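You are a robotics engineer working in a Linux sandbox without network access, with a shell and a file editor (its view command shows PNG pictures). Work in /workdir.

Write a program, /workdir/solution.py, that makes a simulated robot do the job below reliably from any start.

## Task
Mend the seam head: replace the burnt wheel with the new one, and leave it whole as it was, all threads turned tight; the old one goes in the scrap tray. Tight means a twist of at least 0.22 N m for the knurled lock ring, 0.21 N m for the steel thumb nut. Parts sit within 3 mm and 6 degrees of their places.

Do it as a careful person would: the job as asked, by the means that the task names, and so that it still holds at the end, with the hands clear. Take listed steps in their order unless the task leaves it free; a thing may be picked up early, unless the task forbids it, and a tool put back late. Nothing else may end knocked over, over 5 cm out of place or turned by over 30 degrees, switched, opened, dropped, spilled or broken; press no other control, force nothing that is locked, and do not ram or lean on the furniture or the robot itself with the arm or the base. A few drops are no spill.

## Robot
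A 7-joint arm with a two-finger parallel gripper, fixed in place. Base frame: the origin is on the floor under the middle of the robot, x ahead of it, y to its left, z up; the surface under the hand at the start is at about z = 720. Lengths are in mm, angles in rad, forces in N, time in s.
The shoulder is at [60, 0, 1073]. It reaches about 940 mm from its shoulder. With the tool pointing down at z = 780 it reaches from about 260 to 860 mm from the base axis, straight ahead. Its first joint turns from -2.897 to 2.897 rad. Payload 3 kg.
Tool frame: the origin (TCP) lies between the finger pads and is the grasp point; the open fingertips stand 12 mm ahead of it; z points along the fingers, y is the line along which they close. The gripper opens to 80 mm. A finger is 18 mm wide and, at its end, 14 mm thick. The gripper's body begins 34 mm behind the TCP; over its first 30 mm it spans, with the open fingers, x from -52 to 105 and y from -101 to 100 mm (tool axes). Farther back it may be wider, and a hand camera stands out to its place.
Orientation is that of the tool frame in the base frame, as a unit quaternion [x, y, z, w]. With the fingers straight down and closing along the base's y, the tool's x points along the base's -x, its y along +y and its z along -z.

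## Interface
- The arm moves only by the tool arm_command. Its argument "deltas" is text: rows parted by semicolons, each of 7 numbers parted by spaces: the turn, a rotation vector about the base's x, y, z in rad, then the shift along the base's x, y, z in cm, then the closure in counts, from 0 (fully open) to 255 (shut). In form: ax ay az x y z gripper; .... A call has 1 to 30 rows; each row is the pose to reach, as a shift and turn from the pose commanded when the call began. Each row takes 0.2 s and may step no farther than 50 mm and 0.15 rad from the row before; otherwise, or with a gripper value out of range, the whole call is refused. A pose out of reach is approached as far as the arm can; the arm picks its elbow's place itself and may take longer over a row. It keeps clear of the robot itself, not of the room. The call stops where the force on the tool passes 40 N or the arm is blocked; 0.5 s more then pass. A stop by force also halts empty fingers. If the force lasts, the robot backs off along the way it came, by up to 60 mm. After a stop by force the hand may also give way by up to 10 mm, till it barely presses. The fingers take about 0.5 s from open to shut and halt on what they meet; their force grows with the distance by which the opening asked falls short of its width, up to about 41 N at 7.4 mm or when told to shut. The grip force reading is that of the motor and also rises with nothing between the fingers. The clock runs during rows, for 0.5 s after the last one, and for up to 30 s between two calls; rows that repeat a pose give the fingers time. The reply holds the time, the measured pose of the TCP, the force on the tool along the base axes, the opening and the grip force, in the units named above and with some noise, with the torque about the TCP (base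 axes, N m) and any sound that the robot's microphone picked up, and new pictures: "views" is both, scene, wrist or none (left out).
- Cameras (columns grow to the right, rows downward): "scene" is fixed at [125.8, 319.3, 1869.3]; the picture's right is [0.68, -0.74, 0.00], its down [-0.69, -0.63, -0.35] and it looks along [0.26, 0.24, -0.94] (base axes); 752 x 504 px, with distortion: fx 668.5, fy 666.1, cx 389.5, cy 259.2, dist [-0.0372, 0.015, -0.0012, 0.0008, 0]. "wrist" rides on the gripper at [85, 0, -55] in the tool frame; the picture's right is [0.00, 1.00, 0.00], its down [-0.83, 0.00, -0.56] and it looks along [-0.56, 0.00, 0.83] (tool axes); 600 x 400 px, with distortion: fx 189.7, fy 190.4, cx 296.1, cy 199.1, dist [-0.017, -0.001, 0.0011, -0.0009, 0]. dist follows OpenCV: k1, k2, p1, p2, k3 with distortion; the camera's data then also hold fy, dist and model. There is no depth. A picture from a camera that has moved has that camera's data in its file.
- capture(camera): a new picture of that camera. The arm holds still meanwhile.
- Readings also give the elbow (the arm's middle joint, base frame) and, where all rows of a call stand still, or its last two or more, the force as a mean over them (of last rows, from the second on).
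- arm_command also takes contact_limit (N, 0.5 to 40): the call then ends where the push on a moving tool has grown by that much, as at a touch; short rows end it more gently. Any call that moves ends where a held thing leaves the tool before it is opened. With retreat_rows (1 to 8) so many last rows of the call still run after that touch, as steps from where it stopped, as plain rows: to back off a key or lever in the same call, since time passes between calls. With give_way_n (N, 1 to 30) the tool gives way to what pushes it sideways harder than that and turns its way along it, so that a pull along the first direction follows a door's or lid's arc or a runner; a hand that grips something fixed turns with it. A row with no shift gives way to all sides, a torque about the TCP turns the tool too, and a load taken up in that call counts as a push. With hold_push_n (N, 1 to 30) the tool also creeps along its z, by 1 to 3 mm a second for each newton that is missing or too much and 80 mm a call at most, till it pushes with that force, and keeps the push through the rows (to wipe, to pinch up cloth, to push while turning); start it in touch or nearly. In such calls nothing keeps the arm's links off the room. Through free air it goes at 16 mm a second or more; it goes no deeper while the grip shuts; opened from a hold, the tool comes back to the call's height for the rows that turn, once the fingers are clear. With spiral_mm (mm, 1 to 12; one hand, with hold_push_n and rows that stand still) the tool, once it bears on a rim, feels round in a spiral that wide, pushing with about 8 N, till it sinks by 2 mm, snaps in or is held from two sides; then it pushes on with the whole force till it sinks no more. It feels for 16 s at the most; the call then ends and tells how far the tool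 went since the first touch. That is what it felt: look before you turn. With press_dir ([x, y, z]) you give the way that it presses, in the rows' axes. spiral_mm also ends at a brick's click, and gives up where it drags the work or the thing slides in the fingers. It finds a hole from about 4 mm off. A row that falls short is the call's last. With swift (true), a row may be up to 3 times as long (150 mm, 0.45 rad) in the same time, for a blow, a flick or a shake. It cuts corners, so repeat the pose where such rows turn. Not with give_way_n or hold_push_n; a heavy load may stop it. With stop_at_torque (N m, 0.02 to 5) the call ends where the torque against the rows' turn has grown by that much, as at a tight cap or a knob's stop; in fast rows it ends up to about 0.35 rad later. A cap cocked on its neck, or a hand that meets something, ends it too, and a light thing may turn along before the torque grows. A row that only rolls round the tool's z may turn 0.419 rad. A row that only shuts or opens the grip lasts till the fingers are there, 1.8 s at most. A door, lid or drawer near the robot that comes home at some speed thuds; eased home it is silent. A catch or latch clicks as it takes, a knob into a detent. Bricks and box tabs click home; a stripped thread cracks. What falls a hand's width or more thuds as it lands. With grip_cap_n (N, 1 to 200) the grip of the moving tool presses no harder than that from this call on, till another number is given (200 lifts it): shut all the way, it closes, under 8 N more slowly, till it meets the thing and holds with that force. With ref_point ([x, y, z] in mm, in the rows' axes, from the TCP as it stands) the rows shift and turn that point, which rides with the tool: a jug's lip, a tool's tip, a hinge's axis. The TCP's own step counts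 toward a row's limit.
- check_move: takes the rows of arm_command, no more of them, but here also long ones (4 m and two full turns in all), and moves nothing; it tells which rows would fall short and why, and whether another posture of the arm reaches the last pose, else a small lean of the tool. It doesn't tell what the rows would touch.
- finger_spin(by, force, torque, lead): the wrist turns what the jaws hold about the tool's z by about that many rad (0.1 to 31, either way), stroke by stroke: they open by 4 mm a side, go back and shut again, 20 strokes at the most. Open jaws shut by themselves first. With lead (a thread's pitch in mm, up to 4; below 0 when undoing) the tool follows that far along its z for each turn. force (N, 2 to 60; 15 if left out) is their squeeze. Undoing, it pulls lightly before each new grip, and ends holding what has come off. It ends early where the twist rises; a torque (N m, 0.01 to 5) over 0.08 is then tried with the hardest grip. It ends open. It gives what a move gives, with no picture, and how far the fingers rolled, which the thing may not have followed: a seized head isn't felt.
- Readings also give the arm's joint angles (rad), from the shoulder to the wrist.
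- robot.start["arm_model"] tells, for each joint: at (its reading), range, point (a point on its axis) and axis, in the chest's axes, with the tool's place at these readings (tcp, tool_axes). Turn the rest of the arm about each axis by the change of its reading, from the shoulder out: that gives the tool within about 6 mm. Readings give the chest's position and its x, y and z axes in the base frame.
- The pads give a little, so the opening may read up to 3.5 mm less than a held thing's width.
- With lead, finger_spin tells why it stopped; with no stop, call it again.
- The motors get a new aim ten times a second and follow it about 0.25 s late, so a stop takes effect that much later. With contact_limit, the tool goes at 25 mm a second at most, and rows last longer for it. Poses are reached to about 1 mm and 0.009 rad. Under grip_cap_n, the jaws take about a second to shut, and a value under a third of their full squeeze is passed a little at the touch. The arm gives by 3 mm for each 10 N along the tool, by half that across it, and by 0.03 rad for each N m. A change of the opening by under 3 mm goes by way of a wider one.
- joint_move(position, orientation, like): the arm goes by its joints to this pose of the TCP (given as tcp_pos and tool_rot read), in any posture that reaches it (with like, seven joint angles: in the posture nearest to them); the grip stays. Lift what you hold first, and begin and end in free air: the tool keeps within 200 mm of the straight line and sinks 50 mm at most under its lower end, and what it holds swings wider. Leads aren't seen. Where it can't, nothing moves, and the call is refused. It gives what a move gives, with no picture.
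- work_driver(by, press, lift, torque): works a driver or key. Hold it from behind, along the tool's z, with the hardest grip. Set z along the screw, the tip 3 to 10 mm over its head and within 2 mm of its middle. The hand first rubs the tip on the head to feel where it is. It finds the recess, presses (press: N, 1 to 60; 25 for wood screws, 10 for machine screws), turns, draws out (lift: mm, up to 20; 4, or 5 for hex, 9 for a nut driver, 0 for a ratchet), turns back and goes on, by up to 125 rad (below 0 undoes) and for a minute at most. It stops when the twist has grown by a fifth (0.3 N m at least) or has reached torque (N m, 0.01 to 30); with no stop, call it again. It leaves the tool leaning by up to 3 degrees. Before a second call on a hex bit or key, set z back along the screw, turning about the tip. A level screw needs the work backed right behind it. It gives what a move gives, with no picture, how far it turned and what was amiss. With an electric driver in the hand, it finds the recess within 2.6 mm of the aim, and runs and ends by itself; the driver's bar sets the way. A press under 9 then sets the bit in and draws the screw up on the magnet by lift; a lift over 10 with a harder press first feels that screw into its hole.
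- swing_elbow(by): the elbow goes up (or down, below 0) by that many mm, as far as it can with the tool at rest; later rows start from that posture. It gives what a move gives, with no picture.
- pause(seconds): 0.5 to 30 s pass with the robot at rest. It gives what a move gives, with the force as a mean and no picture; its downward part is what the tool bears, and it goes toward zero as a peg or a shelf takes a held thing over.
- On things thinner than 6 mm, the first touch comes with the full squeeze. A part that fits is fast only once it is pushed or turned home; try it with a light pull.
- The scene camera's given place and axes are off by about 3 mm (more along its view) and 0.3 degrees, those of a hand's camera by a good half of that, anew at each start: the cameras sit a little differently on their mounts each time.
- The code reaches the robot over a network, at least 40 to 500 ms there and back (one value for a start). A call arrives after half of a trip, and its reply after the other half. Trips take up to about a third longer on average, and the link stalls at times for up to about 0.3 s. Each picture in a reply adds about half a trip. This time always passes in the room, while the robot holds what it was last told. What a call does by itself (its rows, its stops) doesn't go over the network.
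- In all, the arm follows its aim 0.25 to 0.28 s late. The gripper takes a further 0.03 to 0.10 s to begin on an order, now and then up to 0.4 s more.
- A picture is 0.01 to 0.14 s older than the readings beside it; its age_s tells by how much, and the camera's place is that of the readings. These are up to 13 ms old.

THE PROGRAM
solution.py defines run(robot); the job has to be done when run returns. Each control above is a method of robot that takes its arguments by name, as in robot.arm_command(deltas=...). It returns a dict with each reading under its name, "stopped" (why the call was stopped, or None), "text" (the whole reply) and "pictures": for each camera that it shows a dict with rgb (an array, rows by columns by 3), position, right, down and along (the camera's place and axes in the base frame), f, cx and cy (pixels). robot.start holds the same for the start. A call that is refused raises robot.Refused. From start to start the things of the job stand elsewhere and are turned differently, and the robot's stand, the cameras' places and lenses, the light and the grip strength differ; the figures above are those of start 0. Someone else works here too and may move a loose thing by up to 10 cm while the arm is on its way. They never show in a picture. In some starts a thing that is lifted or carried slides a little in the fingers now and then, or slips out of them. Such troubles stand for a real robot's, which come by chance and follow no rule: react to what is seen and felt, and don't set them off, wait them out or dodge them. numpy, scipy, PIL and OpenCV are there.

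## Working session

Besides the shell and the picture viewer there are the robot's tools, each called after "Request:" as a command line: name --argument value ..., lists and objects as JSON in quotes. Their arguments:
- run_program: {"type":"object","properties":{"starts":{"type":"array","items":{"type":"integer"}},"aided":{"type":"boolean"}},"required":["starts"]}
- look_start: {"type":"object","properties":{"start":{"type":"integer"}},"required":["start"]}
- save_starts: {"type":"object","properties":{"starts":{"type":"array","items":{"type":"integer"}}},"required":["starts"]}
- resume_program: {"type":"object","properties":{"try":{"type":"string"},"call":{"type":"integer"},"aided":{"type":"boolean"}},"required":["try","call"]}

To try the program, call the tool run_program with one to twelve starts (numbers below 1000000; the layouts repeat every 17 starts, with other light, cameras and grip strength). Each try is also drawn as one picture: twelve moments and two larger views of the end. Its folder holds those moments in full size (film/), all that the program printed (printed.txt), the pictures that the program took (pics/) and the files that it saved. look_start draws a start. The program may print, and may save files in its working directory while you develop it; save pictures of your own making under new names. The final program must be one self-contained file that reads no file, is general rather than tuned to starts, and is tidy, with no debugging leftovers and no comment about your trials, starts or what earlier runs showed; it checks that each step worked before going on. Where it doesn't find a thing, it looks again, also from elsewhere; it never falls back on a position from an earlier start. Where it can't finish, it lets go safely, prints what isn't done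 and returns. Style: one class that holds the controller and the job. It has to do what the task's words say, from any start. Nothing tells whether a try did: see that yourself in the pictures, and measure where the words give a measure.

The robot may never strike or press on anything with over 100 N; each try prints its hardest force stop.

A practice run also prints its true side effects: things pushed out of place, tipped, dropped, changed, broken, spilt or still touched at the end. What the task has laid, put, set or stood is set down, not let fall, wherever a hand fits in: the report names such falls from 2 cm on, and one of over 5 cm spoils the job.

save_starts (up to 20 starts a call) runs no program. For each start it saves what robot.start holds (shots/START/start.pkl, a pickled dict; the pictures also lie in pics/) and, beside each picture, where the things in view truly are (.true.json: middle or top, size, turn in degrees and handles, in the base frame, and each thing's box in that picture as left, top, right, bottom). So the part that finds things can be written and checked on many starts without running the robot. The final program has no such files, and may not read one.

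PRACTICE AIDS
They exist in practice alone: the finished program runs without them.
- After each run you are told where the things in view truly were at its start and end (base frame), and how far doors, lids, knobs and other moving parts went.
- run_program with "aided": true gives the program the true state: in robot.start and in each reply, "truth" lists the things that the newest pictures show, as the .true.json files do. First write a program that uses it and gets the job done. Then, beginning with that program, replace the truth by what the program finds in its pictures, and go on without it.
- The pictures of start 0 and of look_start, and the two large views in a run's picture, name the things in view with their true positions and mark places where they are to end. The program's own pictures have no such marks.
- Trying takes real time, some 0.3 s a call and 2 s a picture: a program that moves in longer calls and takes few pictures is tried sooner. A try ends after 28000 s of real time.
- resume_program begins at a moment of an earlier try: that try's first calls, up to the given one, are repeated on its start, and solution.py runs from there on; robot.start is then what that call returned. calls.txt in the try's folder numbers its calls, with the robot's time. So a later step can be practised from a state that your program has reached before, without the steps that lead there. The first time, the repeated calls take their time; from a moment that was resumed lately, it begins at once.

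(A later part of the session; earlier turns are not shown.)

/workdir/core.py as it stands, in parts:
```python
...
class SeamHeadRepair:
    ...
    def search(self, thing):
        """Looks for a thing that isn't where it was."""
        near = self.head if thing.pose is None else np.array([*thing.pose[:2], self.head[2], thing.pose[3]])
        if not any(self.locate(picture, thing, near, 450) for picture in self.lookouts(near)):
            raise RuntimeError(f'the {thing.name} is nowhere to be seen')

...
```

Request:
run_program --starts '[34,35,36,37,44,45,46,47,49,50,27,29]' --aided true

```text
start 34: the program ran to its end; ended at 1321 s after 609 calls; force stops 0; side effects: none; picture: runs/030_start34/film.png
truly, at the start (base frame, mm): new wheel middle [468.0, 423.0, 731.0], turned 7.0 degrees; clamp flange middle [566.0, 566.0, 808.0], turned -45.0 degrees; fibre washer middle [566.0, 566.0, 818.0], turned -45.0 degrees; water swivel middle [566.0, 566.0, 854.0], turned -45.0 degrees; bearing bridge middle [566.0, 566.0, 873.0], turned -45.0 degrees; knurled lock ring middle [566.0, 566.0, 831.0], turned -45.0 degrees; steel thumb nut middle [506.0, 626.0, 888.0], turned -45.0 degrees; steel thumb nut middle [626.0, 506.0, 888.0], turned -45.0 degrees; burnt wheel middle [566.0, 566.0, 791.0], turned -45.0 degrees; scrap tray top [752.0, 429.0, 724.0], turned -84.0 degrees
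truly, at the end (base frame, mm): new wheel middle [565.0, 566.0, 791.0], turned 45.0 degrees; clamp flange middle [566.0, 566.0, 808.0], turned -44.0 degrees; fibre washer middle [566.0, 566.0, 818.0], turned -44.0 degrees; water swivel middle [566.0, 566.0, 854.0], turned -44.0 degrees; bearing bridge middle [566.0, 566.0, 873.0], turned -45.0 degrees; knurled lock ring middle [566.0, 566.0, 831.0], turned -88.0 degrees; steel thumb nut middle [506.0, 626.0, 888.0], turned -72.0 degrees; steel thumb nut middle [626.0, 506.0, 888.0], turned -73.0 degrees; burnt wheel middle [752.0, 428.0, 735.0], turned -59.0 degrees; scrap tray top [752.0, 429.0, 724.0], turned -84.0 degrees; scrap tray middle [752.0, 429.0, 732.0], turned -84.0 degrees
The seam head is mended.

start 35: the program ran to its end; ended at 1312 s after 761 calls; force stops 0; side effects: none; picture: runs/030_start35/film.png
truly, at the start (base frame, mm): new wheel middle [305.0, 610.0, 731.0], turned -130.0 degrees; clamp flange middle [460.0, 601.0, 808.0], turned -45.0 degrees; fibre washer middle [460.0, 601.0, 818.0], turned -45.0 degrees; water swivel middle [460.0, 601.0, 854.0], turned -45.0 degrees; bearing bridge middle [460.0, 601.0, 873.0], turned -45.0 degrees; knurled lock ring middle [460.0, 601.0, 831.0], turned -45.0 degrees; steel thumb nut middle [400.0, 661.0, 888.0], turned -45.0 degrees; steel thumb nut middle [520.0, 541.0, 888.0], turned -45.0 degrees; burnt wheel middle [460.0, 601.0, 791.0], turned -45.0 degrees; scrap tray top [583.0, 409.0, 724.0], turned -67.0 degrees
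truly, at the end (base frame, mm): new wheel middle [459.0, 601.0, 791.0], turned -135.0 degrees; clamp flange middle [459.0, 601.0, 808.0], turned -45.0 degrees; fibre washer middle [459.0, 601.0, 818.0], turned -21.0 degrees; water swivel middle [460.0, 601.0, 854.0], turned -112.0 degrees; bearing bridge middle [459.0, 601.0, 873.0], turned -45.0 degrees; knurled lock ring middle [460.0, 601.0, 831.0], turned -87.0 degrees; steel thumb nut middle [400.0, 661.0, 888.0], turned -67.0 degrees; steel thumb nut middle [520.0, 541.0, 888.0], turned -66.0 degrees; burnt wheel middle [583.0, 409.0, 735.0], turned -111.0 degrees; scrap tray top [583.0, 409.0, 724.0], turned -67.0 degrees; scrap tray middle [583.0, 409.0, 732.0], turned -67.0 degrees; leaflet middle [557.0, 911.0, 853.0], turned -32.0 degrees
Trying again: the water swivel slipped out.
Trying again: the water swivel does not seem to sit straight in the fingers.
The seam head is mended.

start 36: the program ran to its end; ended at 1570 s after 845 calls; force stops 0; side effects: none; picture: runs/030_start36/film.png
truly, at the start (base frame, mm): new wheel middle [667.0, 198.0, 731.0], turned 162.0 degrees; clamp flange middle [650.0, 0.0, 808.0], turned -90.0 degrees; water swivel middle [650.0, 0.0, 854.0], turned -90.0 degrees; bearing bridge middle [650.0, 0.0, 873.0], turned -90.0 degrees; knurled lock ring middle [650.0, 0.0, 831.0], turned -90.0 degrees; steel thumb nut middle [650.0, 85.0, 888.0], turned -90.0 degrees; steel thumb nut middle [650.0, -85.0, 888.0], turned -90.0 degrees; burnt wheel middle [650.0, 0.0, 791.0], turned -90.0 degrees; scrap tray top [555.0, -237.0, 724.0], turned -119.0 degrees
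truly, at the end (base frame, mm): new wheel middle [650.0, 0.0, 791.0], turned -180.0 degrees; clamp flange middle [650.0, 0.0, 808.0], turned -90.0 degrees; fibre washer middle [650.0, 0.0, 818.0], turned -89.0 degrees; water swivel middle [650.0, 0.0, 854.0], turned -90.0 degrees; bearing bridge middle [650.0, 0.0, 873.0], turned -90.0 degrees; knurled lock ring middle [650.0, 0.0, 831.0], turned -132.0 degrees; steel thumb nut middle [650.0, 85.0, 888.0], turned -115.0 degrees; steel thumb nut middle [650.0, -85.0, 888.0], turned -115.0 degrees; burnt wheel middle [554.0, -236.0, 735.0], turned -176.0 degrees; scrap tray top [555.0, -237.0, 724.0], turned -119.0 degrees; scrap tray middle [555.0, -237.0, 732.0], turned -119.0 degrees; leaflet middle [859.0, 99.0, 853.0], turned -96.0 degrees
Trying again: the right thumb nut slipped out.
Trying again: the fibre washer did not go over its pin.
Trying again: the fibre washer did not go over its pin.
Trying again: the fibre washer did not go over its pin.
Trying again: the fibre washer did not go over its pin.
Trying again: the knurled lock ring slipped out.
The seam head is mended.

start 37: the program ran to its end; ended at 1407 s after 666 calls; force stops 1, the hardest at 40 N; side effects: none; picture: runs/030_start37/film.png
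truly, at the start (base frame, mm): new wheel middle [652.0, 518.0, 731.0], turned -113.0 degrees; clamp flange middle [650.0, 250.0, 808.0], turned -90.0 degrees; fibre washer middle [650.0, 250.0, 818.0], turned -90.0 degrees; water swivel middle [650.0, 250.0, 854.0], turned -90.0 degrees; bearing bridge middle [650.0, 250.0, 873.0], turned -90.0 degrees; knurled lock ring middle [650.0, 250.0, 831.0], turned -90.0 degrees; steel thumb nut middle [650.0, 335.0, 888.0], turned -90.0 degrees; steel thumb nut middle [650.0, 165.0, 888.0], turned -90.0 degrees; burnt wheel middle [650.0, 250.0, 791.0], turned -90.0 degrees; scrap tray top [769.0, 43.0, 724.0], turned -116.0 degrees
truly, at the end (base frame, mm): new wheel middle [650.0, 250.0, 791.0], turned -91.0 degrees; clamp flange middle [650.0, 250.0, 808.0], turned -90.0 degrees; fibre washer middle [650.0, 250.0, 818.0], turned -90.0 degrees; water swivel middle [650.0, 250.0, 854.0], turned -90.0 degrees; bearing bridge middle [649.0, 250.0, 873.0], turned -90.0 degrees; knurled lock ring middle [650.0, 250.0, 831.0], turned -130.0 degrees; steel thumb nut middle [650.0, 335.0, 888.0], turned -162.0 degrees; steel thumb nut middle [650.0, 165.0, 888.0], turned -118.0 degrees; burnt wheel middle [769.0, 43.0, 735.0], turned -86.0 degrees; scrap tray top [769.0, 43.0, 724.0], turned -116.0 degrees; scrap tray middle [769.0, 43.0, 732.0], turned -116.0 degrees; leaflet middle [902.0, 438.0, 853.0], turned -104.0 degrees
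Trying again: the water swivel slipped out.
Trying again: the burnt wheel slipped out.
The seam head is mended.

start 44: the program ran to its end; ended at 1304 s after 738 calls; force stops 2, the hardest at 40 N; side effects: none; picture: runs/030_start44/film.png
truly, at the start (base frame, mm): new wheel middle [356.0, 733.0, 731.0], turned -146.0 degrees; clamp flange middle [460.0, 601.0, 808.0], turned -45.0 degrees; fibre washer middle [460.0, 601.0, 818.0], turned -45.0 degrees; water swivel middle [460.0, 601.0, 854.0], turned -45.0 degrees; bearing bridge middle [460.0, 601.0, 873.0], turned -45.0 degrees; knurled lock ring middle [460.0, 601.0, 831.0], turned -45.0 degrees; steel thumb nut middle [400.0, 661.0, 888.0], turned -45.0 degrees; steel thumb nut middle [520.0, 541.0, 888.0], turned -45.0 degrees; burnt wheel middle [460.0, 601.0, 791.0], turned -45.0 degrees; scrap tray top [658.0, 351.0, 724.0], turned -67.0 degrees; scrap tray middle [658.0, 351.0, 732.0], turned -67.0 degrees
truly, at the end (base frame, mm): new wheel middle [459.0, 601.0, 791.0], turned -45.0 degrees; clamp flange middle [459.0, 601.0, 808.0], turned -40.0 degrees; fibre washer middle [459.0, 601.0, 818.0], turned -44.0 degrees; water swivel middle [460.0, 601.0, 854.0], turned -45.0 degrees; bearing bridge middle [460.0, 601.0, 873.0], turned -45.0 degrees; knurled lock ring middle [460.0, 601.0, 831.0], turned -3.0 degrees; steel thumb nut middle [400.0, 661.0, 888.0], turned -70.0 degrees; steel thumb nut middle [520.0, 541.0, 888.0], turned -73.0 degrees; burnt wheel middle [657.0, 355.0, 735.0], turned -118.0 degrees; scrap tray top [658.0, 351.0, 724.0], turned -67.0 degrees; scrap tray middle [658.0, 351.0, 732.0], turned -67.0 degrees
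Trying again: the knurled lock ring slipped out.
Trying again: the hand was pushed off the knurled lock ring.
Trying again: the new wheel needs another grasp.
The seam head is mended.

start 45: the program ran to its end; ended at 1373 s after 617 calls; force stops 0; side effects: none; picture: runs/030_start45/film.png
truly, at the start (base frame, mm): new wheel middle [442.0, 736.0, 731.0], turned -175.0 degrees; clamp flange middle [530.0, 530.0, 808.0], turned -45.0 degrees; fibre washer middle [530.0, 530.0, 818.0], turned -45.0 degrees; water swivel middle [530.0, 530.0, 854.0], turned -45.0 degrees; bearing bridge middle [530.0, 530.0, 873.0], turned -45.0 degrees; knurled lock ring middle [530.0, 530.0, 831.0], turned -45.0 degrees; steel thumb nut middle [470.0, 590.0, 888.0], turned -45.0 degrees; steel thumb nut middle [591.0, 470.0, 888.0], turned -45.0 degrees; burnt wheel middle [530.0, 530.0, 791.0], turned -45.0 degrees; scrap tray top [732.0, 284.0, 724.0], turned -66.0 degrees
truly, at the end (base frame, mm): new wheel middle [531.0, 530.0, 791.0], turned -135.0 degrees; clamp flange middle [530.0, 530.0, 808.0], turned -45.0 degrees; fibre washer middle [531.0, 530.0, 818.0], turned -45.0 degrees; water swivel middle [530.0, 530.0, 854.0], turned -45.0 degrees; bearing bridge middle [530.0, 531.0, 873.0], turned -45.0 degrees; knurled lock ring middle [530.0, 530.0, 831.0], turned -87.0 degrees; steel thumb nut middle [470.0, 590.0, 888.0], turned -68.0 degrees; steel thumb nut middle [591.0, 470.0, 888.0], turned -71.0 degrees; burnt wheel middle [732.0, 284.0, 735.0], turned -127.0 degrees; scrap tray top [732.0, 284.0, 724.0], turned -66.0 degrees; scrap tray middle [732.0, 284.0, 732.0], turned -66.0 degrees
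The seam head is mended.

start 46: the program ran to its end; ended at 1325 s after 671 calls; force stops 0; side effects: none; picture: runs/030_start46/film.png
truly, at the start (base frame, mm): new wheel middle [733.0, 331.0, 731.0], turned -7.0 degrees; clamp flange middle [700.0, 150.0, 808.0], turned -90.0 degrees; water swivel middle [700.0, 150.0, 854.0], turned -90.0 degrees; bearing bridge middle [700.0, 150.0, 873.0], turned -90.0 degrees; knurled lock ring middle [700.0, 150.0, 831.0], turned -90.0 degrees; steel thumb nut middle [700.0, 235.0, 888.0], turned -90.0 degrees; steel thumb nut middle [700.0, 65.0, 888.0], turned -90.0 degrees; burnt wheel middle [700.0, 150.0, 791.0], turned -90.0 degrees; scrap tray top [788.0, -105.0, 724.0], turned -103.0 degrees
truly, at the end (base frame, mm): new wheel middle [700.0, 150.0, 791.0], turned 91.0 degrees; clamp flange middle [700.0, 150.0, 808.0], turned -89.0 degrees; fibre washer middle [700.0, 150.0, 818.0], turned -88.0 degrees; water swivel middle [700.0, 150.0, 854.0], turned -90.0 degrees; bearing bridge middle [700.0, 150.0, 873.0], turned -90.0 degrees; knurled lock ring middle [700.0, 150.0, 831.0], turned -150.0 degrees; steel thumb nut middle [700.0, 235.0, 888.0], turned -117.0 degrees; steel thumb nut middle [700.0, 65.0, 888.0], turned -114.0 degrees; burnt wheel middle [788.0, -105.0, 735.0], turned -98.0 degrees; scrap tray top [788.0, -105.0, 724.0], turned -103.0 degrees; scrap tray middle [788.0, -105.0, 732.0], turned -103.0 degrees
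Trying again: the new wheel needs another grasp.
The seam head is mended.

start 47: the program ran to its end; ended at 1349 s after 618 calls; force stops 0; side effects: none; picture: runs/030_start47/film.png
truly, at the start (base frame, mm): new wheel middle [720.0, 228.0, 731.0], turned -154.0 degrees; clamp flange middle [700.0, 50.0, 808.0], turned -90.0 degrees; water swivel middle [700.0, 50.0, 854.0], turned -90.0 degrees; bearing bridge middle [700.0, 50.0, 873.0], turned -90.0 degrees; knurled lock ring middle [700.0, 50.0, 831.0], turned -90.0 degrees; steel thumb nut middle [700.0, 135.0, 888.0], turned -90.0 degrees; steel thumb nut middle [700.0, -35.0, 888.0], turned -90.0 degrees; burnt wheel middle [700.0, 50.0, 791.0], turned -90.0 degrees; scrap tray top [803.0, -201.0, 724.0], turned -64.0 degrees
truly, at the end (base frame, mm): new wheel middle [700.0, 50.0, 791.0], turned -90.0 degrees; clamp flange middle [700.0, 50.0, 808.0], turned -84.0 degrees; fibre washer middle [700.0, 50.0, 818.0], turned -93.0 degrees; water swivel middle [700.0, 50.0, 854.0], turned -90.0 degrees; bearing bridge middle [700.0, 50.0, 873.0], turned -90.0 degrees; knurled lock ring middle [700.0, 50.0, 831.0], turned -134.0 degrees; steel thumb nut middle [700.0, 135.0, 888.0], turned -114.0 degrees; steel thumb nut middle [700.0, -35.0, 888.0], turned -114.0 degrees; burnt wheel middle [804.0, -200.0, 735.0], turned -105.0 degrees; scrap tray top [803.0, -201.0, 724.0], turned -64.0 degrees; scrap tray middle [803.0, -201.0, 732.0], turned -64.0 degrees; leaflet middle [1001.0, 189.0, 853.0], turned -99.0 degrees
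The seam head is mended.

start 49: the program ran to its end; ended at 1333 s after 715 calls; force stops 0; side effects: none; picture: runs/030_start49/film.png
truly, at the start (base frame, mm): new wheel middle [639.0, 222.0, 731.0], turned 81.0 degrees; clamp flange middle [650.0, 0.0, 808.0], turned -90.0 degrees; fibre washer middle [650.0, 0.0, 818.0], turned -90.0 degrees; water swivel middle [650.0, 0.0, 854.0], turned -90.0 degrees; bearing bridge middle [650.0, 0.0, 873.0], turned -90.0 degrees; knurled lock ring middle [650.0, 0.0, 831.0], turned -90.0 degrees; steel thumb nut middle [650.0, 85.0, 888.0], turned -90.0 degrees; steel thumb nut middle [650.0, -85.0, 888.0], turned -90.0 degrees; burnt wheel middle [650.0, 0.0, 791.0], turned -90.0 degrees; scrap tray top [550.0, -244.0, 724.0], turned -105.0 degrees
truly, at the end (base frame, mm): new wheel middle [650.0, 0.0, 791.0], turned 90.0 degrees; clamp flange middle [650.0, 0.0, 808.0], turned -85.0 degrees; fibre washer middle [650.0, 0.0, 818.0], turned -90.0 degrees; water swivel middle [650.0, 0.0, 854.0], turned -90.0 degrees; bearing bridge middle [650.0, 0.0, 873.0], turned -90.0 degrees; knurled lock ring middle [650.0, 0.0, 831.0], turned -16.0 degrees; steel thumb nut middle [650.0, 85.0, 888.0], turned -115.0 degrees; steel thumb nut middle [650.0, -85.0, 888.0], turned -117.0 degrees; burnt wheel middle [551.0, -244.0, 735.0], turned -177.0 degrees; scrap tray top [550.0, -244.0, 724.0], turned -105.0 degrees; leaflet middle [825.0, 115.0, 853.0], turned -92.0 degrees; scrap tray middle [550.0, -244.0, 732.0], turned -105.0 degrees
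Trying again: the new wheel slipped out.
Trying again: the right thumb nut slipped out.
The seam head is mended.

start 50: the program ran to its end; ended at 1249 s after 623 calls; force stops 0; side effects: none; picture: runs/030_start50/film.png
truly, at the start (base frame, mm): new wheel middle [246.0, 497.0, 731.0], turned -94.0 degrees; clamp flange middle [530.0, 530.0, 808.0], turned -45.0 degrees; fibre washer middle [530.0, 530.0, 818.0], turned -45.0 degrees; water swivel middle [530.0, 530.0, 854.0], turned -45.0 degrees; bearing bridge middle [530.0, 530.0, 873.0], turned -45.0 degrees; knurled lock ring middle [530.0, 530.0, 831.0], turned -45.0 degrees; steel thumb nut middle [470.0, 590.0, 888.0], turned -45.0 degrees; steel thumb nut middle [591.0, 470.0, 888.0], turned -45.0 degrees; burnt wheel middle [530.0, 530.0, 791.0], turned -45.0 degrees; scrap tray top [770.0, 366.0, 724.0], turned -43.0 degrees
truly, at the end (base frame, mm): new wheel middle [531.0, 530.0, 791.0], turned -45.0 degrees; clamp flange middle [530.0, 530.0, 808.0], turned 137.0 degrees; water swivel middle [530.0, 530.0, 854.0], turned -45.0 degrees; bearing bridge middle [530.0, 530.0, 873.0], turned -45.0 degrees; knurled lock ring middle [530.0, 530.0, 831.0], turned -87.0 degrees; steel thumb nut middle [470.0, 590.0, 888.0], turned -70.0 degrees; steel thumb nut middle [591.0, 470.0, 888.0], turned -66.0 degrees; burnt wheel middle [769.0, 366.0, 735.0], turned -63.0 degrees; scrap tray top [770.0, 366.0, 724.0], turned -43.0 degrees; scrap tray middle [770.0, 366.0, 732.0], turned -43.0 degrees; leaflet middle [516.0, 828.0, 853.0], turned -58.0 degrees
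The seam head is mended.

start 27: the program ran to its end; ended at 1305 s after 766 calls; force stops 0; side effects: none; picture: runs/030_start27/film.png
truly, at the start (base frame, mm): new wheel middle [356.0, 733.0, 731.0], turned -146.0 degrees; clamp flange middle [460.0, 601.0, 808.0], turned -45.0 degrees; fibre washer middle [460.0, 601.0, 818.0], turned -45.0 degrees; water swivel middle [460.0, 601.0, 854.0], turned -45.0 degrees; bearing bridge middle [460.0, 601.0, 873.0], turned -45.0 degrees; knurled lock ring middle [460.0, 601.0, 831.0], turned -45.0 degrees; steel thumb nut middle [400.0, 661.0, 888.0], turned -45.0 degrees; steel thumb nut middle [520.0, 541.0, 888.0], turned -45.0 degrees; burnt wheel middle [460.0, 601.0, 791.0], turned -45.0 degrees; scrap tray top [658.0, 351.0, 724.0], turned -67.0 degrees
truly, at the end (base frame, mm): new wheel middle [460.0, 601.0, 791.0], turned -46.0 degrees; clamp flange middle [460.0, 601.0, 808.0], turned -39.0 degrees; fibre washer middle [460.0, 601.0, 818.0], turned -20.0 degrees; water swivel middle [460.0, 601.0, 854.0], turned -45.0 degrees; bearing bridge middle [460.0, 601.0, 873.0], turned -45.0 degrees; knurled lock ring middle [460.0, 601.0, 831.0], turned -85.0 degrees; steel thumb nut middle [400.0, 661.0, 888.0], turned -69.0 degrees; steel thumb nut middle [520.0, 541.0, 888.0], turned -66.0 degrees; burnt wheel middle [656.0, 354.0, 735.0], turned -134.0 degrees; scrap tray top [658.0, 351.0, 724.0], turned -67.0 degrees; scrap tray middle [658.0, 351.0, 732.0], turned -67.0 degrees
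Trying again: the new wheel needs another grasp.
Trying again: the new wheel slipped out.
The seam head is mended.

start 29: the program ran to its end; ended at 1709 s after 755 calls; force stops 0; side effects: none; picture: runs/030_start29/film.png
truly, at the start (base frame, mm): new wheel middle [733.0, 331.0, 731.0], turned -7.0 degrees; clamp flange middle [700.0, 150.0, 808.0], turned -90.0 degrees; fibre washer middle [700.0, 150.0, 818.0], turned -90.0 degrees; water swivel middle [700.0, 150.0, 854.0], turned -90.0 degrees; bearing bridge middle [700.0, 150.0, 873.0], turned -90.0 degrees; knurled lock ring middle [700.0, 150.0, 831.0], turned -90.0 degrees; steel thumb nut middle [700.0, 235.0, 888.0], turned -90.0 degrees; steel thumb nut middle [700.0, 65.0, 888.0], turned -90.0 degrees; burnt wheel middle [700.0, 150.0, 791.0], turned -90.0 degrees; scrap tray top [788.0, -105.0, 724.0], turned -103.0 degrees
truly, at the end (base frame, mm): new wheel middle [700.0, 150.0, 791.0], turned 90.0 degrees; clamp flange middle [700.0, 150.0, 808.0], turned -89.0 degrees; fibre washer middle [700.0, 150.0, 818.0], turned 95.0 degrees; water swivel middle [700.0, 150.0, 854.0], turned -90.0 degrees; bearing bridge middle [700.0, 151.0, 873.0], turned -90.0 degrees; knurled lock ring middle [700.0, 150.0, 831.0], turned -133.0 degrees; steel thumb nut middle [700.0, 235.0, 888.0], turned -113.0 degrees; steel thumb nut middle [700.0, 65.0, 888.0], turned -115.0 degrees; burnt wheel middle [786.0, -104.0, 735.0], turned -98.0 degrees; scrap tray top [788.0, -105.0, 724.0], turned -103.0 degrees; scrap tray middle [788.0, -105.0, 732.0], turned -103.0 degrees
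Trying again: the fibre washer slipped out.
Trying again: the burnt wheel slipped out.
Trying again: the new wheel needs another grasp.
Trying again: the new wheel slipped out.
Trying again: the new wheel needs another grasp.
The seam head is mended.
```

```bash
cd /workdir; cat > dev/stat.py <<'E'
import glob,re,sys,collections,numpy as np
R=collections.defaultdict(list)
for f in sorted(glob.glob(f'runs/{sys.argv[1]}*/log.txt')):
    L=open(f).read().split('\n'); sc=[]; tq=[]; last=[]
    for i,l in enumerate(L):
        if 'PIC' in l: sc=[]
        if '   spot' in l: sc.append(float(l.split()[-1]))
        m=re.search(r'ONPIN (.*) (True|False) (True|False)',l)
        if m:
            k=m[1].replace('left ','').replace('right ',''); s=max(sc[:5]); R[k,m[2]].append(s if 'ring' not in k else s-sc[5])
        m=re.search(r'fit/screw/wind .* Tz (\S+)',l)
        if m: last.append(float(m[1]))
        if (l.startswith('=====') or 'mended' in l) and last: tq.append(last[-3:]); last=[]
    print(f[5:-8],tq)
for k in sorted(R): print(k,np.round([min(R[k]),np.median(R[k]),max(R[k])],2))
E
python dev/stat.py 030; ./ev 030_start36 "fit/lower|fit |" | awk '/===== fibre washer fit/,/===== knurled/' | grep -v LOCATE | cut -c1-200 | head -70
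```

```text
===== fibre washer fit call 412 t 727.8 23:00:20
420 738.1 pick_up/close_on/jaws [370.8 183.3 786.2 90.3 45. ] e [0.3 -0.2 -0.7 0.1 0. ] F [-1.0,0.0,-0.2] Tz -0.02 w 49.7 0.1
422 742.7 pick_up/close_on/jaws [371.3 184.1 736.7 90.3 45. ] e [0.7 0.5 -0.2 0.1 0. ] F [-0.1,-0.1,0.4] Tz 0.0 w 38.5 36.9
 HELD 423 fibre washer [-6.44 0.24 10.82] tilt 0 yaw -179.0
 GRIP fibre washer True 0.99 [-8.69 -0.36 13.34] 180.1 45.0 err [0.5 0.42 0.33] yaw -0.7 tilt 0
430 751.8 fit [647.5 0.8 906.4 180.3 45. ] e [0.5 0.5 -0.3 0.3 0. ] F [0.4,0.0,0.2] Tz 0.0 w 38.5 36.3
431 755.1 fit/lower [648.4 1.3 869.1 179.9 44.4] e [1.4 1. 42.4 -0.1 -0.6] F [0.2,-0.2,-0.3] Tz -0.01 w 38.5 37.3 out of reach,approached as far as the arm can: row 14 (r
432 757.1 fit/lower [648.8 1.8 860.6 180. 43.7] e [0.4 0.5 33.9 0. -1.3] F [-3.0,-2.6,-0.3] Tz 0.0 w 38.5 37.3 out of reach,approached as far as the arm can: row 7 (row 7
433 758.5 fit/lower [648.8 1.6 857.9 180.2 43.2] e [0.3 0.1 31.2 0.2 -1.9] F [-0.9,0.5,-0.1] Tz 0.02 w 38.5 36.6 stopped in row 4: the force on the tool ch
434 759.8 fit/lower [648.9 1.5 857.8 180.2 43.1] e [0.2 -0.2 31.1 0.2 -2. ] F [-1.8,-0.2,0.4] Tz -0.01 w 38.5 37.0 stopped in row 4: the force on the tool ch
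435 771.0 fit [647.9 0.4 852.5 180.2 43.1] e [-1. -1.1 -5.3 -0. -0. ] F [-3.1,-2.3,1.7] Tz 0.02 w 38.5 37.4 out of reach,approached as far as the arm can: row 1 (row 1: j
436 771.7 fit/lower [647.9 0.4 852.5 180.2 43.1] e [0. 0. 25.8 0.2 -2. ] F [-2.8,-3.0,0.5] Tz 0.0 w 38.5 36.7 out of reach,approached as far as the arm can: row 1 (row 1:
437 773.1 fit/lower [648.1 0.3 849.9 179.9 42.6] e [0.5 0.2 23.2 -0.1 -2.5] F [-6.3,-4.2,3.8] Tz -0.01 w 38.5 36.5 out of reach,approached as far as the arm can: row 4 (r
438 774.5 fit/lower [647.6 0.1 847.4 179.5 42.6] e [0.1 0.2 20.7 -0.4 -2.5] F [-1.3,-0.3,-1.2] Tz 0.0 w 38.5 36.3 out of reach,approached as far as the arm can: row 4 (ro
439 775.8 fit/lower [647.6 0.1 847.3 179.6 42.7] e [0.1 0. 20.6 -0.4 -2.3] F [-1.6,-0.6,0.2] Tz 0.02 w 38.5 36.6 stopped in row 3: the force on the tool ch
440 788.3 fit [647.7 -0.1 845.9 179.5 42.6] e [0.1 -0.2 -1.4 -0.1 -0.1] F [-3.0,-1.0,0.1] Tz 0.01 w 38.5 36.8 out of reach,approached as far as the arm can: row 1 (row 1:
!!! Trying again: the fibre washer did not go over its pin.
 GRIP fibre washer True 1.0 [-7.91 -0.21 11.54] 180.1 45.1 err [-0.1 0.31 2.45] yaw -0.9 tilt 5
452 803.7 park/set_down/jaws [370.3 184.1 737.3 90.2 45.1] e [-0.1 0. 0. 0. 0. ] F [-0.1,-0.1,0.4] Tz 0.03 w 50.0 0.0
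460 810.4 pick_up/close_on/jaws [370.4 182.5 788.4 90.1 45. ] e [-0.2 -1. 1.5 -0.1 -0. ] F [0.4,0.0,0.8] Tz 0.0 w 50.0 0.1
462 815.3 pick_up/close_on/jaws [371.3 182.5 737.2 90.2 45.1] e [0.5 -0.6 0.3 0.1 0.1] F [-0.2,-0.3,0.3] Tz -0.03 w 38.9 37.2
 GRIP fibre washer True 1.0 [-10.22 -0.1 13.48] 180.1 45.3 err [0.58 0.39 0.15] yaw -0.8 tilt 1
470 824.0 fit [648.5 0.8 909.2 179.3 45.3] e [0.5 0.2 1.3 -0.7 0. ] F [-0.4,-0.2,-0.3] Tz -0.01 w 38.9 36.9
471 827.2 fit/lower [649.4 0.8 874.4 179.5 44.8] e [1.4 0.2 46.5 -0.5 -0.5] F [-1.1,0.4,0.1] Tz 0.0 w 38.9 36.9 out of reach,approached as far as the arm can: row 13 (row
472 829.3 fit/lower [650.1 1.5 863. 180.2 43.9] e [0.8 0.7 35.1 0.2 -1.4] F [-3.2,-1.3,1.3] Tz 0.02 w 38.9 37.1 out of reach,approached as far as the arm can: row 8 (row 
473 830.9 fit/lower [650.3 1.2 858.7 179.9 43.5] e [0.5 -0.2 30.8 -0.1 -1.7] F [-5.5,-2.4,3.2] Tz 0.01 w 38.9 36.6 out of reach,approached as far as the arm can: row 5 (r
474 832.1 fit/lower [650.4 1. 858.5 179.8 43.3] e [0.6 0. 30.6 -0.2 -2. ] F [-3.9,-1.1,2.1] Tz 0.0 w 38.9 36.6 stopped in row 3: the force on the tool ch
 SLIDE 475 fibre washer [-8.32 0.15 9.6 ] tilt 14 yaw -90.0
475 849.3 fit [650.5 0.2 854.7 179.7 43.2] e [0.1 -0.8 -3.8 -0.1 -0.1] F [-7.8,-3.4,7.1] Tz 0.0 w 38.9 36.7 out of reach,approached as far as the arm can: row 1 (row 1: j
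476 850.0 fit/lower [650.5 0.2 854.6 179.7 43.2] e [0. 0. 26.7 -0.2 -2.1] F [-9.2,-2.5,6.7] Tz -0.05 w 38.9 37.1 out of reach,approached as far as the arm can: row 1 (row
477 851.4 fit/lower [650.6 0.1 852.3 179.5 42.9] e [1. 0.2 24.4 -0.5 -2.4] F [-10.8,-3.0,9.3] Tz 0.01 w 38.9 36.8 out of reach,approached as far as the arm can: row 4 (ro
478 852.6 fit/lower [650.5 0.1 852. 179.5 43.1] e [1. 0.3 24.1 -0.5 -2.2] F [-2.7,-1.5,1.3] Tz -0.01 w 38.9 36.9 stopped in row 3: the force on the tool ch
479 869.5 fit [650.4 0. 851.7 180.9 43.3] e [-0.1 -0.1 -0.3 1.3 0.3] F [4.0,-1.1,5.3] Tz -0.01 w 38.9 37.0 out of reach,approached as far as the arm can: row 1 (row 1: jo
!!! Trying again: the fibre washer did not go over its pin.
 GRIP fibre washer True 0.91 [-10.76 -0.12 12.03] 180.1 45.1 err [-0.25 -0.02 0.49] yaw -1.1 tilt 14
491 885.3 park/set_down/jaws [370. 181.4 740. 90. 45.2] e [0. -0.1 0.1 -0.5 0. ] F [1.1,-0.3,-1.1] Tz -0.03 w 49.9 0.1
499 892.0 pick_up/close_on/jaws [370.7 182.1 788.3 90. 45. ] e [0.6 -0.5 1.4 -0.4 0. ] F [-0.6,0.3,-0.2] Tz 0.01 w 49.8 0.0
501 896.1 pick_up/close_on/jaws [370.8 182.6 737.4 90.1 45. ] e [0.1 0.4 0.5 -0.3 0. ] F [-0.1,-0.3,0.6] Tz 0.02 w 38.7 36.9
 SLIDE 502 fibre washer [-6.51 -0.09 11.59] tilt 0 yaw -179.0
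 GRIP fibre washer True 0.97 [-9.22 -0.45 14.24] 179.7 45.2 err [0.8 0.82 0.22] yaw -0.5 tilt 0
509 904.7 fit [647.1 -0.1 908.3 179.3 45. ] e [0.4 -0.4 0.6 -0.3 -0.1] F [0.6,0.8,-0.1] Tz -0.01 w 38.7 36.9
510 908.1 fit/lower [648.9 1. 871.8 179.6 44.6] e [2.2 0.7 44.1 -0. -0.6] F [-0.2,-0.8,0.9] Tz -0.01 w 38.7 37.1 out of reach,approached as far as the arm can: row 14 (ro
511 910.0 fit/lower [649.4 0.3 862.2 179.1 44. ] e [0.5 -0.6 34.5 -0.4 -1.1] F [-2.3,-1.3,1.2] Tz 0.03 w 38.7 36.6 out of reach,approached as far as the arm can: row 7 (r
512 911.7 fit/lower [649.5 0.5 858.6 179.1 43.4] e [0.3 0.3 30.9 -0.4 -1.7] F [-1.8,-0.5,1.3] Tz -0.02 w 38.7 37.4 out of reach,approached as far as the arm can: row 6 (r
513 913.0 fit/lower [649.3 0.4 858.4 179.1 43.4] e [-0. -0. 30.7 -0.4 -1.7] F [-0.4,-0.4,-0.5] Tz 0.02 w 38.7 37.3 stopped in row 3: the force on the tool ch
514 925.5 fit [649.5 0.2 858.3 179.1 43.4] e [0.2 -0.2 -0.1 0. 0. ] F [-3.1,-0.4,1.8] Tz 0.03 w 38.7 37.1 out of reach,approached as far as the arm can: row 1 (row 1: joi
!!! Trying again: the fibre washer did not go over its pin.
 GRIP fibre washer True 0.97 [-9.05 -0.09 12.67] 179.7 45.5 err [-0.22 0.8 2.27] yaw -0.8 tilt 0
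525 940.6 park/set_down/jaws [371. 184.2 737.2 89.5 45.7] e [0.2 -0.4 -0.1 -0.2 -0.4] F [0.4,0.2,-0.4] Tz -0.02 w 50.0 0.1
533 947.4 pick_up/close_on/jaws [371.4 183.5 787.2 89.9 44.6] e [0.5 -0.3 0.3 -0.1 -0.4] F [-0.9,0.2,0.1] Tz 0.02 w 49.5 0.1
535 952.0 pick_up/close_on/jaws [371. 183.4 736.8 89.9 44.6] e [-0.3 -0.4 -0.1 -0.2 -0.4] F [0.1,0.4,0.0] Tz 0.02 w 38.8 37.0
 SLIDE 540 fibre washer [-7.32 0.45 9.91] tilt 0 yaw -90.0
 GRIP fibre washer True 1.0 [-9.38 -0.44 13.25] 179.8 44.4 err [0.37 0.68 0.77] yaw -0.2 tilt 0
543 960.9 fit [647.8 -0.1 907. 179.6 44.4] e [0. -0.4 -0.1 -0. 0. ] F [1.0,0.2,-0.7] Tz -0.02 w 38.8 36.7
544 965.3 fit/lower [649.3 0.2 857. 179.5 43.2] e [1.5 -0.1 29.9 -0.1 -1.2] F [-1.8,-0.8,0.6] Tz -0.03 w 38.8 36.3 out of reach,approached as far as the arm can: row 19 (
545 966.6 fit/lower [649.1 0.4 857. 179.5 43.2] e [-0. 0.3 29.9 -0.1 -1.2] F [-1.1,0.2,-0.5] Tz -0.05 w 38.8 36.7 stopped in row 4: the force on the tool ch
546 979.1 fit [649.5 0.3 857.1 179.4 43.2] e [0.4 -0.1 0.1 -0.1 0. ] F [-3.0,-0.4,2.7] Tz 0.0 w 38.8 37.1 out of reach,approached as far as the arm can: row 1 (row 1: joi
!!! Trying again: the fibre washer did not go over its pin.
 GRIP fibre washer True 0.97 [-9.41 -0.25 12.19] 179.8 44.8 err [-0.09 -0.02 1.52] yaw 0.0 tilt 0
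557 994.0 park/set_down/jaws [370.4 183.7 737.2 89.6 45.2] e [0. 0. 0. 0. 0.] F [0.6,-0.5,0.2] Tz 0.0 w 49.7 0.1
565 1000.6 pick_up/close_on/jaws [371.2 182.3 786.4 89.8 45. ] e [0.5 -1.4 -0.5 -0.1 0. ] F [-0.5,-0.7,0.1] Tz 0.01 w 49.5 0.2
567 1005.2 pick_up/close_on/jaws [371.2 184.2 736.7 89.8 45. ] e [-0. 0. -0.2 -0.1 0. ] F [0.4,-0.7,-0.3] Tz 0.01 w 38.9 37.0
 GRIP fibre washer True 0.97 [-9.02 0.05 13.78] 179.9 45.0 err [0.47 0.52 -0.02] yaw -1.0 tilt 0
575 1014.1 fit [647.4 0.8 907.5 180.1 45. ] e [0.4 0.1 0.3 0.2 -0. ] F [-0.2,0.1,0.1] Tz 0.0 w 38.9 36.8
576 1017.6 fit/lower [649.3 1.3 867.2 179.9 44.1] e [2.3 0.6 40. 0. -1. ] F [-0.9,0.5,-0.6] Tz -0.01 w 38.9 37.0 out of reach,approached as far as the arm can: row 15 (ro
577 1019.4 fit/lower [649.7 0.8 859.5 180.1 43.4] e [0.5 -0.6 32.3 0.2 -1.6] F [-3.1,-1.0,0.7] Tz 0.02 w 38.9 36.9 out of reach,approached as far as the arm can: row 6 (r
578 1020.7 fit/lower [649.9 0.3 857.9 180.1 43.5] e [0.5 -0.4 30.7 0.2 -1.5] F [-0.5,-1.0,0.2] Tz -0.02 w 38.9 36.8 stopped in row 4: the force on the tool ch
579 1022.0 fit/lower [649.7 0.3 857.8 180.1 43.4] e [-0.1 0.1 30.6 0.2 -1.6] F [-0.4,-0.8,0.3] Tz -0.01 w 38.9 36.7 stopped in row 4: the force on the tool ch
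580 1033.3 fit [648.8 0.1 851.8 180. 43. ] e [-0.9 -0.2 -6. -0.1 -0.5] F [-3.7,-1.4,1.1] Tz 0.04 w 38.9 37.4 out of reach,approached as far as the arm can: row 1 (row 1: 
581 1034.1 fit/lower [648.8 0.1 851.8 180. 43. ] e [0. 0. 24.6 0.1 -2.1] F [-3.6,-1.7,1.8] Tz 0.0 w 38.9 37.1 out of reach,approached as far as the arm can: row 1 (row 1:Traceback (most recent call last):
  File "/workdir/dev/stat.py", line 10, in <module>
    k=m[1].replace('left ','').replace('right ',''); s=max(sc[:5]); R[k,m[2]].append(s if 'ring' not in k else s-sc[5])
                                                                                                                 ~~^^^
IndexError: list index out of range
```

```bash
cd /workdir && sed -i "s/'ring' not in k/'lock' not in k/" dev/stat.py; python dev/stat.py 030; grep -E "^431 " runs/030_start36/log.txt | cut -c100-420; ./lg 030_start36 380 429 230 | grep -E " q |=====" | sed 's/ e \[.* q / q /' ; ./lg 030_start36 581 592 150; echo; for r in runs/030*; do echo $r $(awk '/===== fibre washer fit/,/===== knurled/' $r/log.txt | grep "fit/travel" | tail -1 | sed 's/ e \[.* q / q /'); done
```

```text
030_start27 [[0.34, 0.36, 0.41], [0.3, 0.37, 0.37], [0.26, 0.34, 0.48]]
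030_start29 [[0.31, 0.39, 0.37], [0.23, 0.34, 0.53], [0.35, 0.35, 0.49]]
030_start34 [[0.35, 0.4, 0.37], [0.45, 0.32, 0.6], [0.23, 0.4, 0.66]]
030_start35 [[0.31, 0.4, 0.37], [0.34, 0.36, 0.45], [0.26, 0.39, 0.44]]
030_start36 [[0.34, 0.38, 0.38], [0.28, 0.36, 0.54], [0.41, 0.21, 0.51]]
030_start37 [[0.32, 0.36, 0.38], [0.21, 0.3, 0.66], [0.23, 0.27, 0.63]]
030_start44 [[0.35, 0.33, 0.52], [0.35, 0.37, 0.57], [0.34, 0.33, 0.65]]
030_start45 [[0.34, 0.41, 0.38], [0.21, 0.37, 0.37], [0.35, 0.37, 0.59]]
030_start46 [[0.39, 0.35, 0.67], [0.32, 0.38, 0.46], [0.28, 0.39, 0.6]]
030_start47 [[0.34, 0.42, 0.4], [0.35, 0.45, 0.37], [0.24, 0.35, 0.52]]
030_start49 [[0.35, 0.42, 0.91], [-0.13, 0.02, 0.51], [0.28, 0.24, 0.66]]
030_start50 [[0.34, 0.39, 0.36], [0.29, 0.38, 0.52], [0.26, 0.36, 0.4]]
('bearing bridge', 'False') [0.05 0.08 0.09]
('bearing bridge', 'True') [0.79 0.81 0.84]
('burnt wheel', 'False') [0.02 0.2  0.27]
('clamp flange', 'False') [0.12 0.15 0.2 ]
('clamp flange', 'True') [0.74 0.76 0.79]
('fibre washer', 'False') [-0.  0. -0.]
('fibre washer', 'True') [0.61 0.63 0.65]
('knurled lock ring', 'False') [-0.41 -0.31 -0.28]
('knurled lock ring', 'True') [0.46 0.56 0.62]
('new wheel', 'True') [0.75 0.76 0.79]
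('thumb nut', 'False') [-0.    0.03  0.16]
('thumb nut', 'True') [0.74 0.88 0.91]
('water swivel', 'False') [0. 0. 0.]
('water swivel', 'True') [0.6  0.64 0.71]
] Tz -0.01 w 38.5 37.3 out of reach, approached as far as the arm can: row 14 (row 14: joint 1, 6 at its end (1 is at the shoulder); short by 5.0 mm and 0.017 rad)
382 677.9 pick_up/travel [429.5 263.4 941.5 125.3 -0.3] q [-0.503,-0.164,1.136,2.524,0.237,0.703,-1.742]
383 680.0 pick_up/travel [429.8 263. 940.2 125.2 44.8] q [-0.812,-0.585,1.665,2.461,-0.248,0.819,-1.18]
384 681.5 pick_up/travel [429.9 263.8 941. 89.8 44.9] q [-1.14,-0.684,1.876,2.15,0.047,1.299,-0.958]
385 682.9 pick_up/travel [429.6 263.7 786.8 89.5 45.2] q [-1.377,-0.93,2.201,2.119,0.239,1.061,-0.93]
392 692.0 fit/travel/rise [429.9 262.7 942.1 89.6 44.7] q [-1.134,-0.688,1.868,2.152,0.051,1.299,-0.963]
395 694.0 fit/travel [430.3 263. 940.9 89.7 -0.3] q [-0.642,-0.23,1.279,2.522,0.347,0.716,-1.203]
396 697.0 fit/travel [648.2 1.3 941.4 89.7 -0.2] q [-0.878,0.45,0.93,2.037,-0.464,0.88,-1.253]
397 699.6 fit/travel [648. 0.3 940.1 89.7 44.8] q [-0.368,0.48,0.648,1.92,-1.073,1.353,-0.764]
398 703.5 fit/travel [648. 0.9 940.8 179.2 44.6] q [-0.785,0.344,0.677,2.155,-2.313,0.087,-1.065]
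399 704.3 fit/travel [648.2 1.2 920. 179.2 44.7] q [-0.801,0.401,0.705,2.154,-2.384,0.138,-1.021]
410 722.3 find_on_pin/travel [646.7 0.7 940.4 179.9 0.2] q [-0.775,0.391,0.813,2.053,-0.382,0.846,-2.88]
411 727.8 find_on_pin/travel [650.7 1.2 940.4 -0.2 0. ] q [-0.297,0.298,0.311,2.047,-0.12,0.813,0.087]
===== fibre washer fit call 412 t 727.8 23:00:20
415 732.1 pick_up/travel [370.3 183.6 940.6 120.8 -0. ] q [0.077,-0.389,0.506,2.817,0.297,0.686,-1.787]
416 734.1 pick_up/travel [370.3 183.5 940.1 120.5 45. ] q [-0.361,-0.515,1.244,2.737,-0.368,0.84,-1.037]
417 735.6 pick_up/travel [370.6 184.1 940.5 90.2 45. ] q [-0.745,-0.398,1.538,2.499,-0.202,1.197,-0.77]
418 737.0 pick_up/travel [371. 183. 785.9 90.2 45.3] q [-1.328,-0.7,2.21,2.473,0.052,0.85,-0.792]
425 746.2 fit/travel/rise [370.6 182.1 940.9 90.4 45. ] q [-0.733,-0.372,1.522,2.503,-0.229,1.201,-0.752]
427 749.5 fit/travel [648.6 1.4 941.6 180.4 44.9] q [-2.292,-0.531,2.066,2.381,-0.885,-0.571,-2.11]
428 750.3 fit/travel [649.2 1.1 918.4 180.4 45. ] q [-2.414,-0.524,2.238,2.41,-0.698,-0.572,-2.307]
581 1034.1 fit/lower [648.8 0.1 851.8 180. 43. ] e [0. 0. 24.6 0.1 -2.1] F [-3.6,-1.7,1.8] Tz 0.0 w 38.9 37.1 out of reach,approached as far as the ar
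582 1035.5 fit/lower [648.7 0.1 850.7 180.1 42.7] e [0.3 0.2 23.5 0.3 -2.3] F [-4.9,-1.6,7.0] Tz 0.02 w 38.9 36.8 out of reach,approached as far as th
583 1036.7 fit/lower [648.6 -0.1 850.3 180. 42.6] e [0.4 -0. 23.1 0.2 -2.5] F [-0.3,-0.9,0.7] Tz 0.02 w 38.9 37.1 out of reach,approached as far as th
584 1053.7 fit [648.2 0. 846.3 179.9 42.5] e [-0.4 0.1 -4. -0.1 -0.1] F [-0.6,1.2,6.4] Tz 0.02 w 38.9 36.8 out of reach,approached as far as the arm c
585 1054.4 fit/lower [648.2 0. 845.9 179.9 42.5] e [0. 0. 18.7 0.1 -2.6] F [0.6,1.7,5.7] Tz 0.02 w 38.9 37.2 out of reach,approached as far as the arm
586 1055.8 fit/lower [648.3 0.1 842.9 179.9 42.6] e [0. -0.1 15.7 0. -2.5] F [-0.2,-0.7,0.2] Tz -0.01 w 38.9 36.8 out of reach,approached as far as th
587 1057.0 fit/lower [648.4 -0. 842.8 179.6 42.1] e [0.1 -0. 15.6 -0.3 -2.9] F [-4.0,-0.7,1.3] Tz -0.01 w 38.9 37.2 out of reach,approached as far as 
 PIC 53 wrist fit
 GRIP fibre washer True 0.81 [-8.8 -0.34 12.75] 179.9 42.1 err [0.42 0.37 0.94] yaw -1.4 tilt 9
589 1074.1 fit [648.3 0.3 836. 179.8 41.9] e [-0.1 0.3 -6.8 0.3 -0.1] F [-12.0,-1.9,1.3] Tz 0.01 w 38.9 36.9 out of reach,approached as far as the arm
590 1075.1 fit/lower [648.4 0.3 835.9 179.8 41.8] e [0.1 0. 9.4 0. -3.2] F [-14.4,-3.0,0.8] Tz 0.0 w 38.9 37.0 out of reach,approached as far as the a
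591 1076.0 fit/lower [648.4 0.3 835.6 179.7 41.7] e [1.4 0.3 9.1 -0.1 -3.3] F [-17.0,-4.8,3.4] Tz 0.0 w 38.9 36.7 out of reach,approached as far as th
 PIC 54 wrist fit
 GRIP fibre washer True 0.77 [-7.45 -0.23 12.55] 179.9 41.7 err [1.19 0.54 1.78] yaw -1.2 tilt 9

runs/030_start27 547 860.5 fit/travel/skim [458. 598.6 916.1 225. 45.2] q [0.733, 0.593, 0.182, 1.785, -1.731, 0.148, -1.412]
runs/030_start29 532 1146.6 fit/travel/skim [699.8 150.3 917.5 180. 44.8] q [0.134, 0.443, 0.003, 1.962, -1.981, 0.101, -1.063]
runs/030_start34 384 806.6 fit/travel/skim [566.8 564.3 920.1 225.6 45.3] q [0.276, 0.785, 0.56, 1.651, -1.667, 0.201, -1.82]
runs/030_start35 426 722.9 fit/travel/skim [457.4 599. 916.4 224.6 45. ] q [0.681, 0.6, 0.244, 1.789, -1.731, 0.171, -1.431]
runs/030_start36 573 1012.7 fit/travel [649.1 0.6 918.6 179.9 45. ] q [-2.539, -0.449, 2.403, 2.442, -0.545, -0.527, -2.503]
runs/030_start37 441 895.6 fit/travel/skim [647.3 249.8 918.6 179.9 45. ] q [0.265, 0.375, 0.093, 2.077, -1.815, 0.278, -1.086]
runs/030_start44 511 840.2 fit/travel/skim [457.4 599.8 918.5 225. 44.6] q [0.752, 0.588, 0.161, 1.791, -1.665, 0.138, -1.468]
runs/030_start45 383 818.5 fit/travel/skim [529.7 528.1 919.1 225. 44.4] q [0.565, 0.586, 0.168, 1.792, -1.792, 0.014, -1.471]
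runs/030_start46 438 813.8 fit/travel/skim [701.2 149.5 917.3 179.7 44.8] q [0.122, 0.445, 0.016, 1.962, -1.96, 0.11, -1.084]
runs/030_start47 391 817.5 fit/travel/skim [701. 50.5 918.8 179.4 45.2] q [-0.239, 0.442, 0.227, 1.962, -2.262, 0.065, -0.963]
runs/030_start49 440 800.1 fit/travel [648.5 1.8 924.2 180.6 45.8] q [-1.114, 0.538, 1.016, 2.206, -2.297, 0.253, -1.274]
runs/030_start50 402 771.4 fit/travel/skim [529.3 529.6 917.4 225. 45.1] q [0.634, 0.59, 0.096, 1.768, -1.874, -0.005, -1.356]
```

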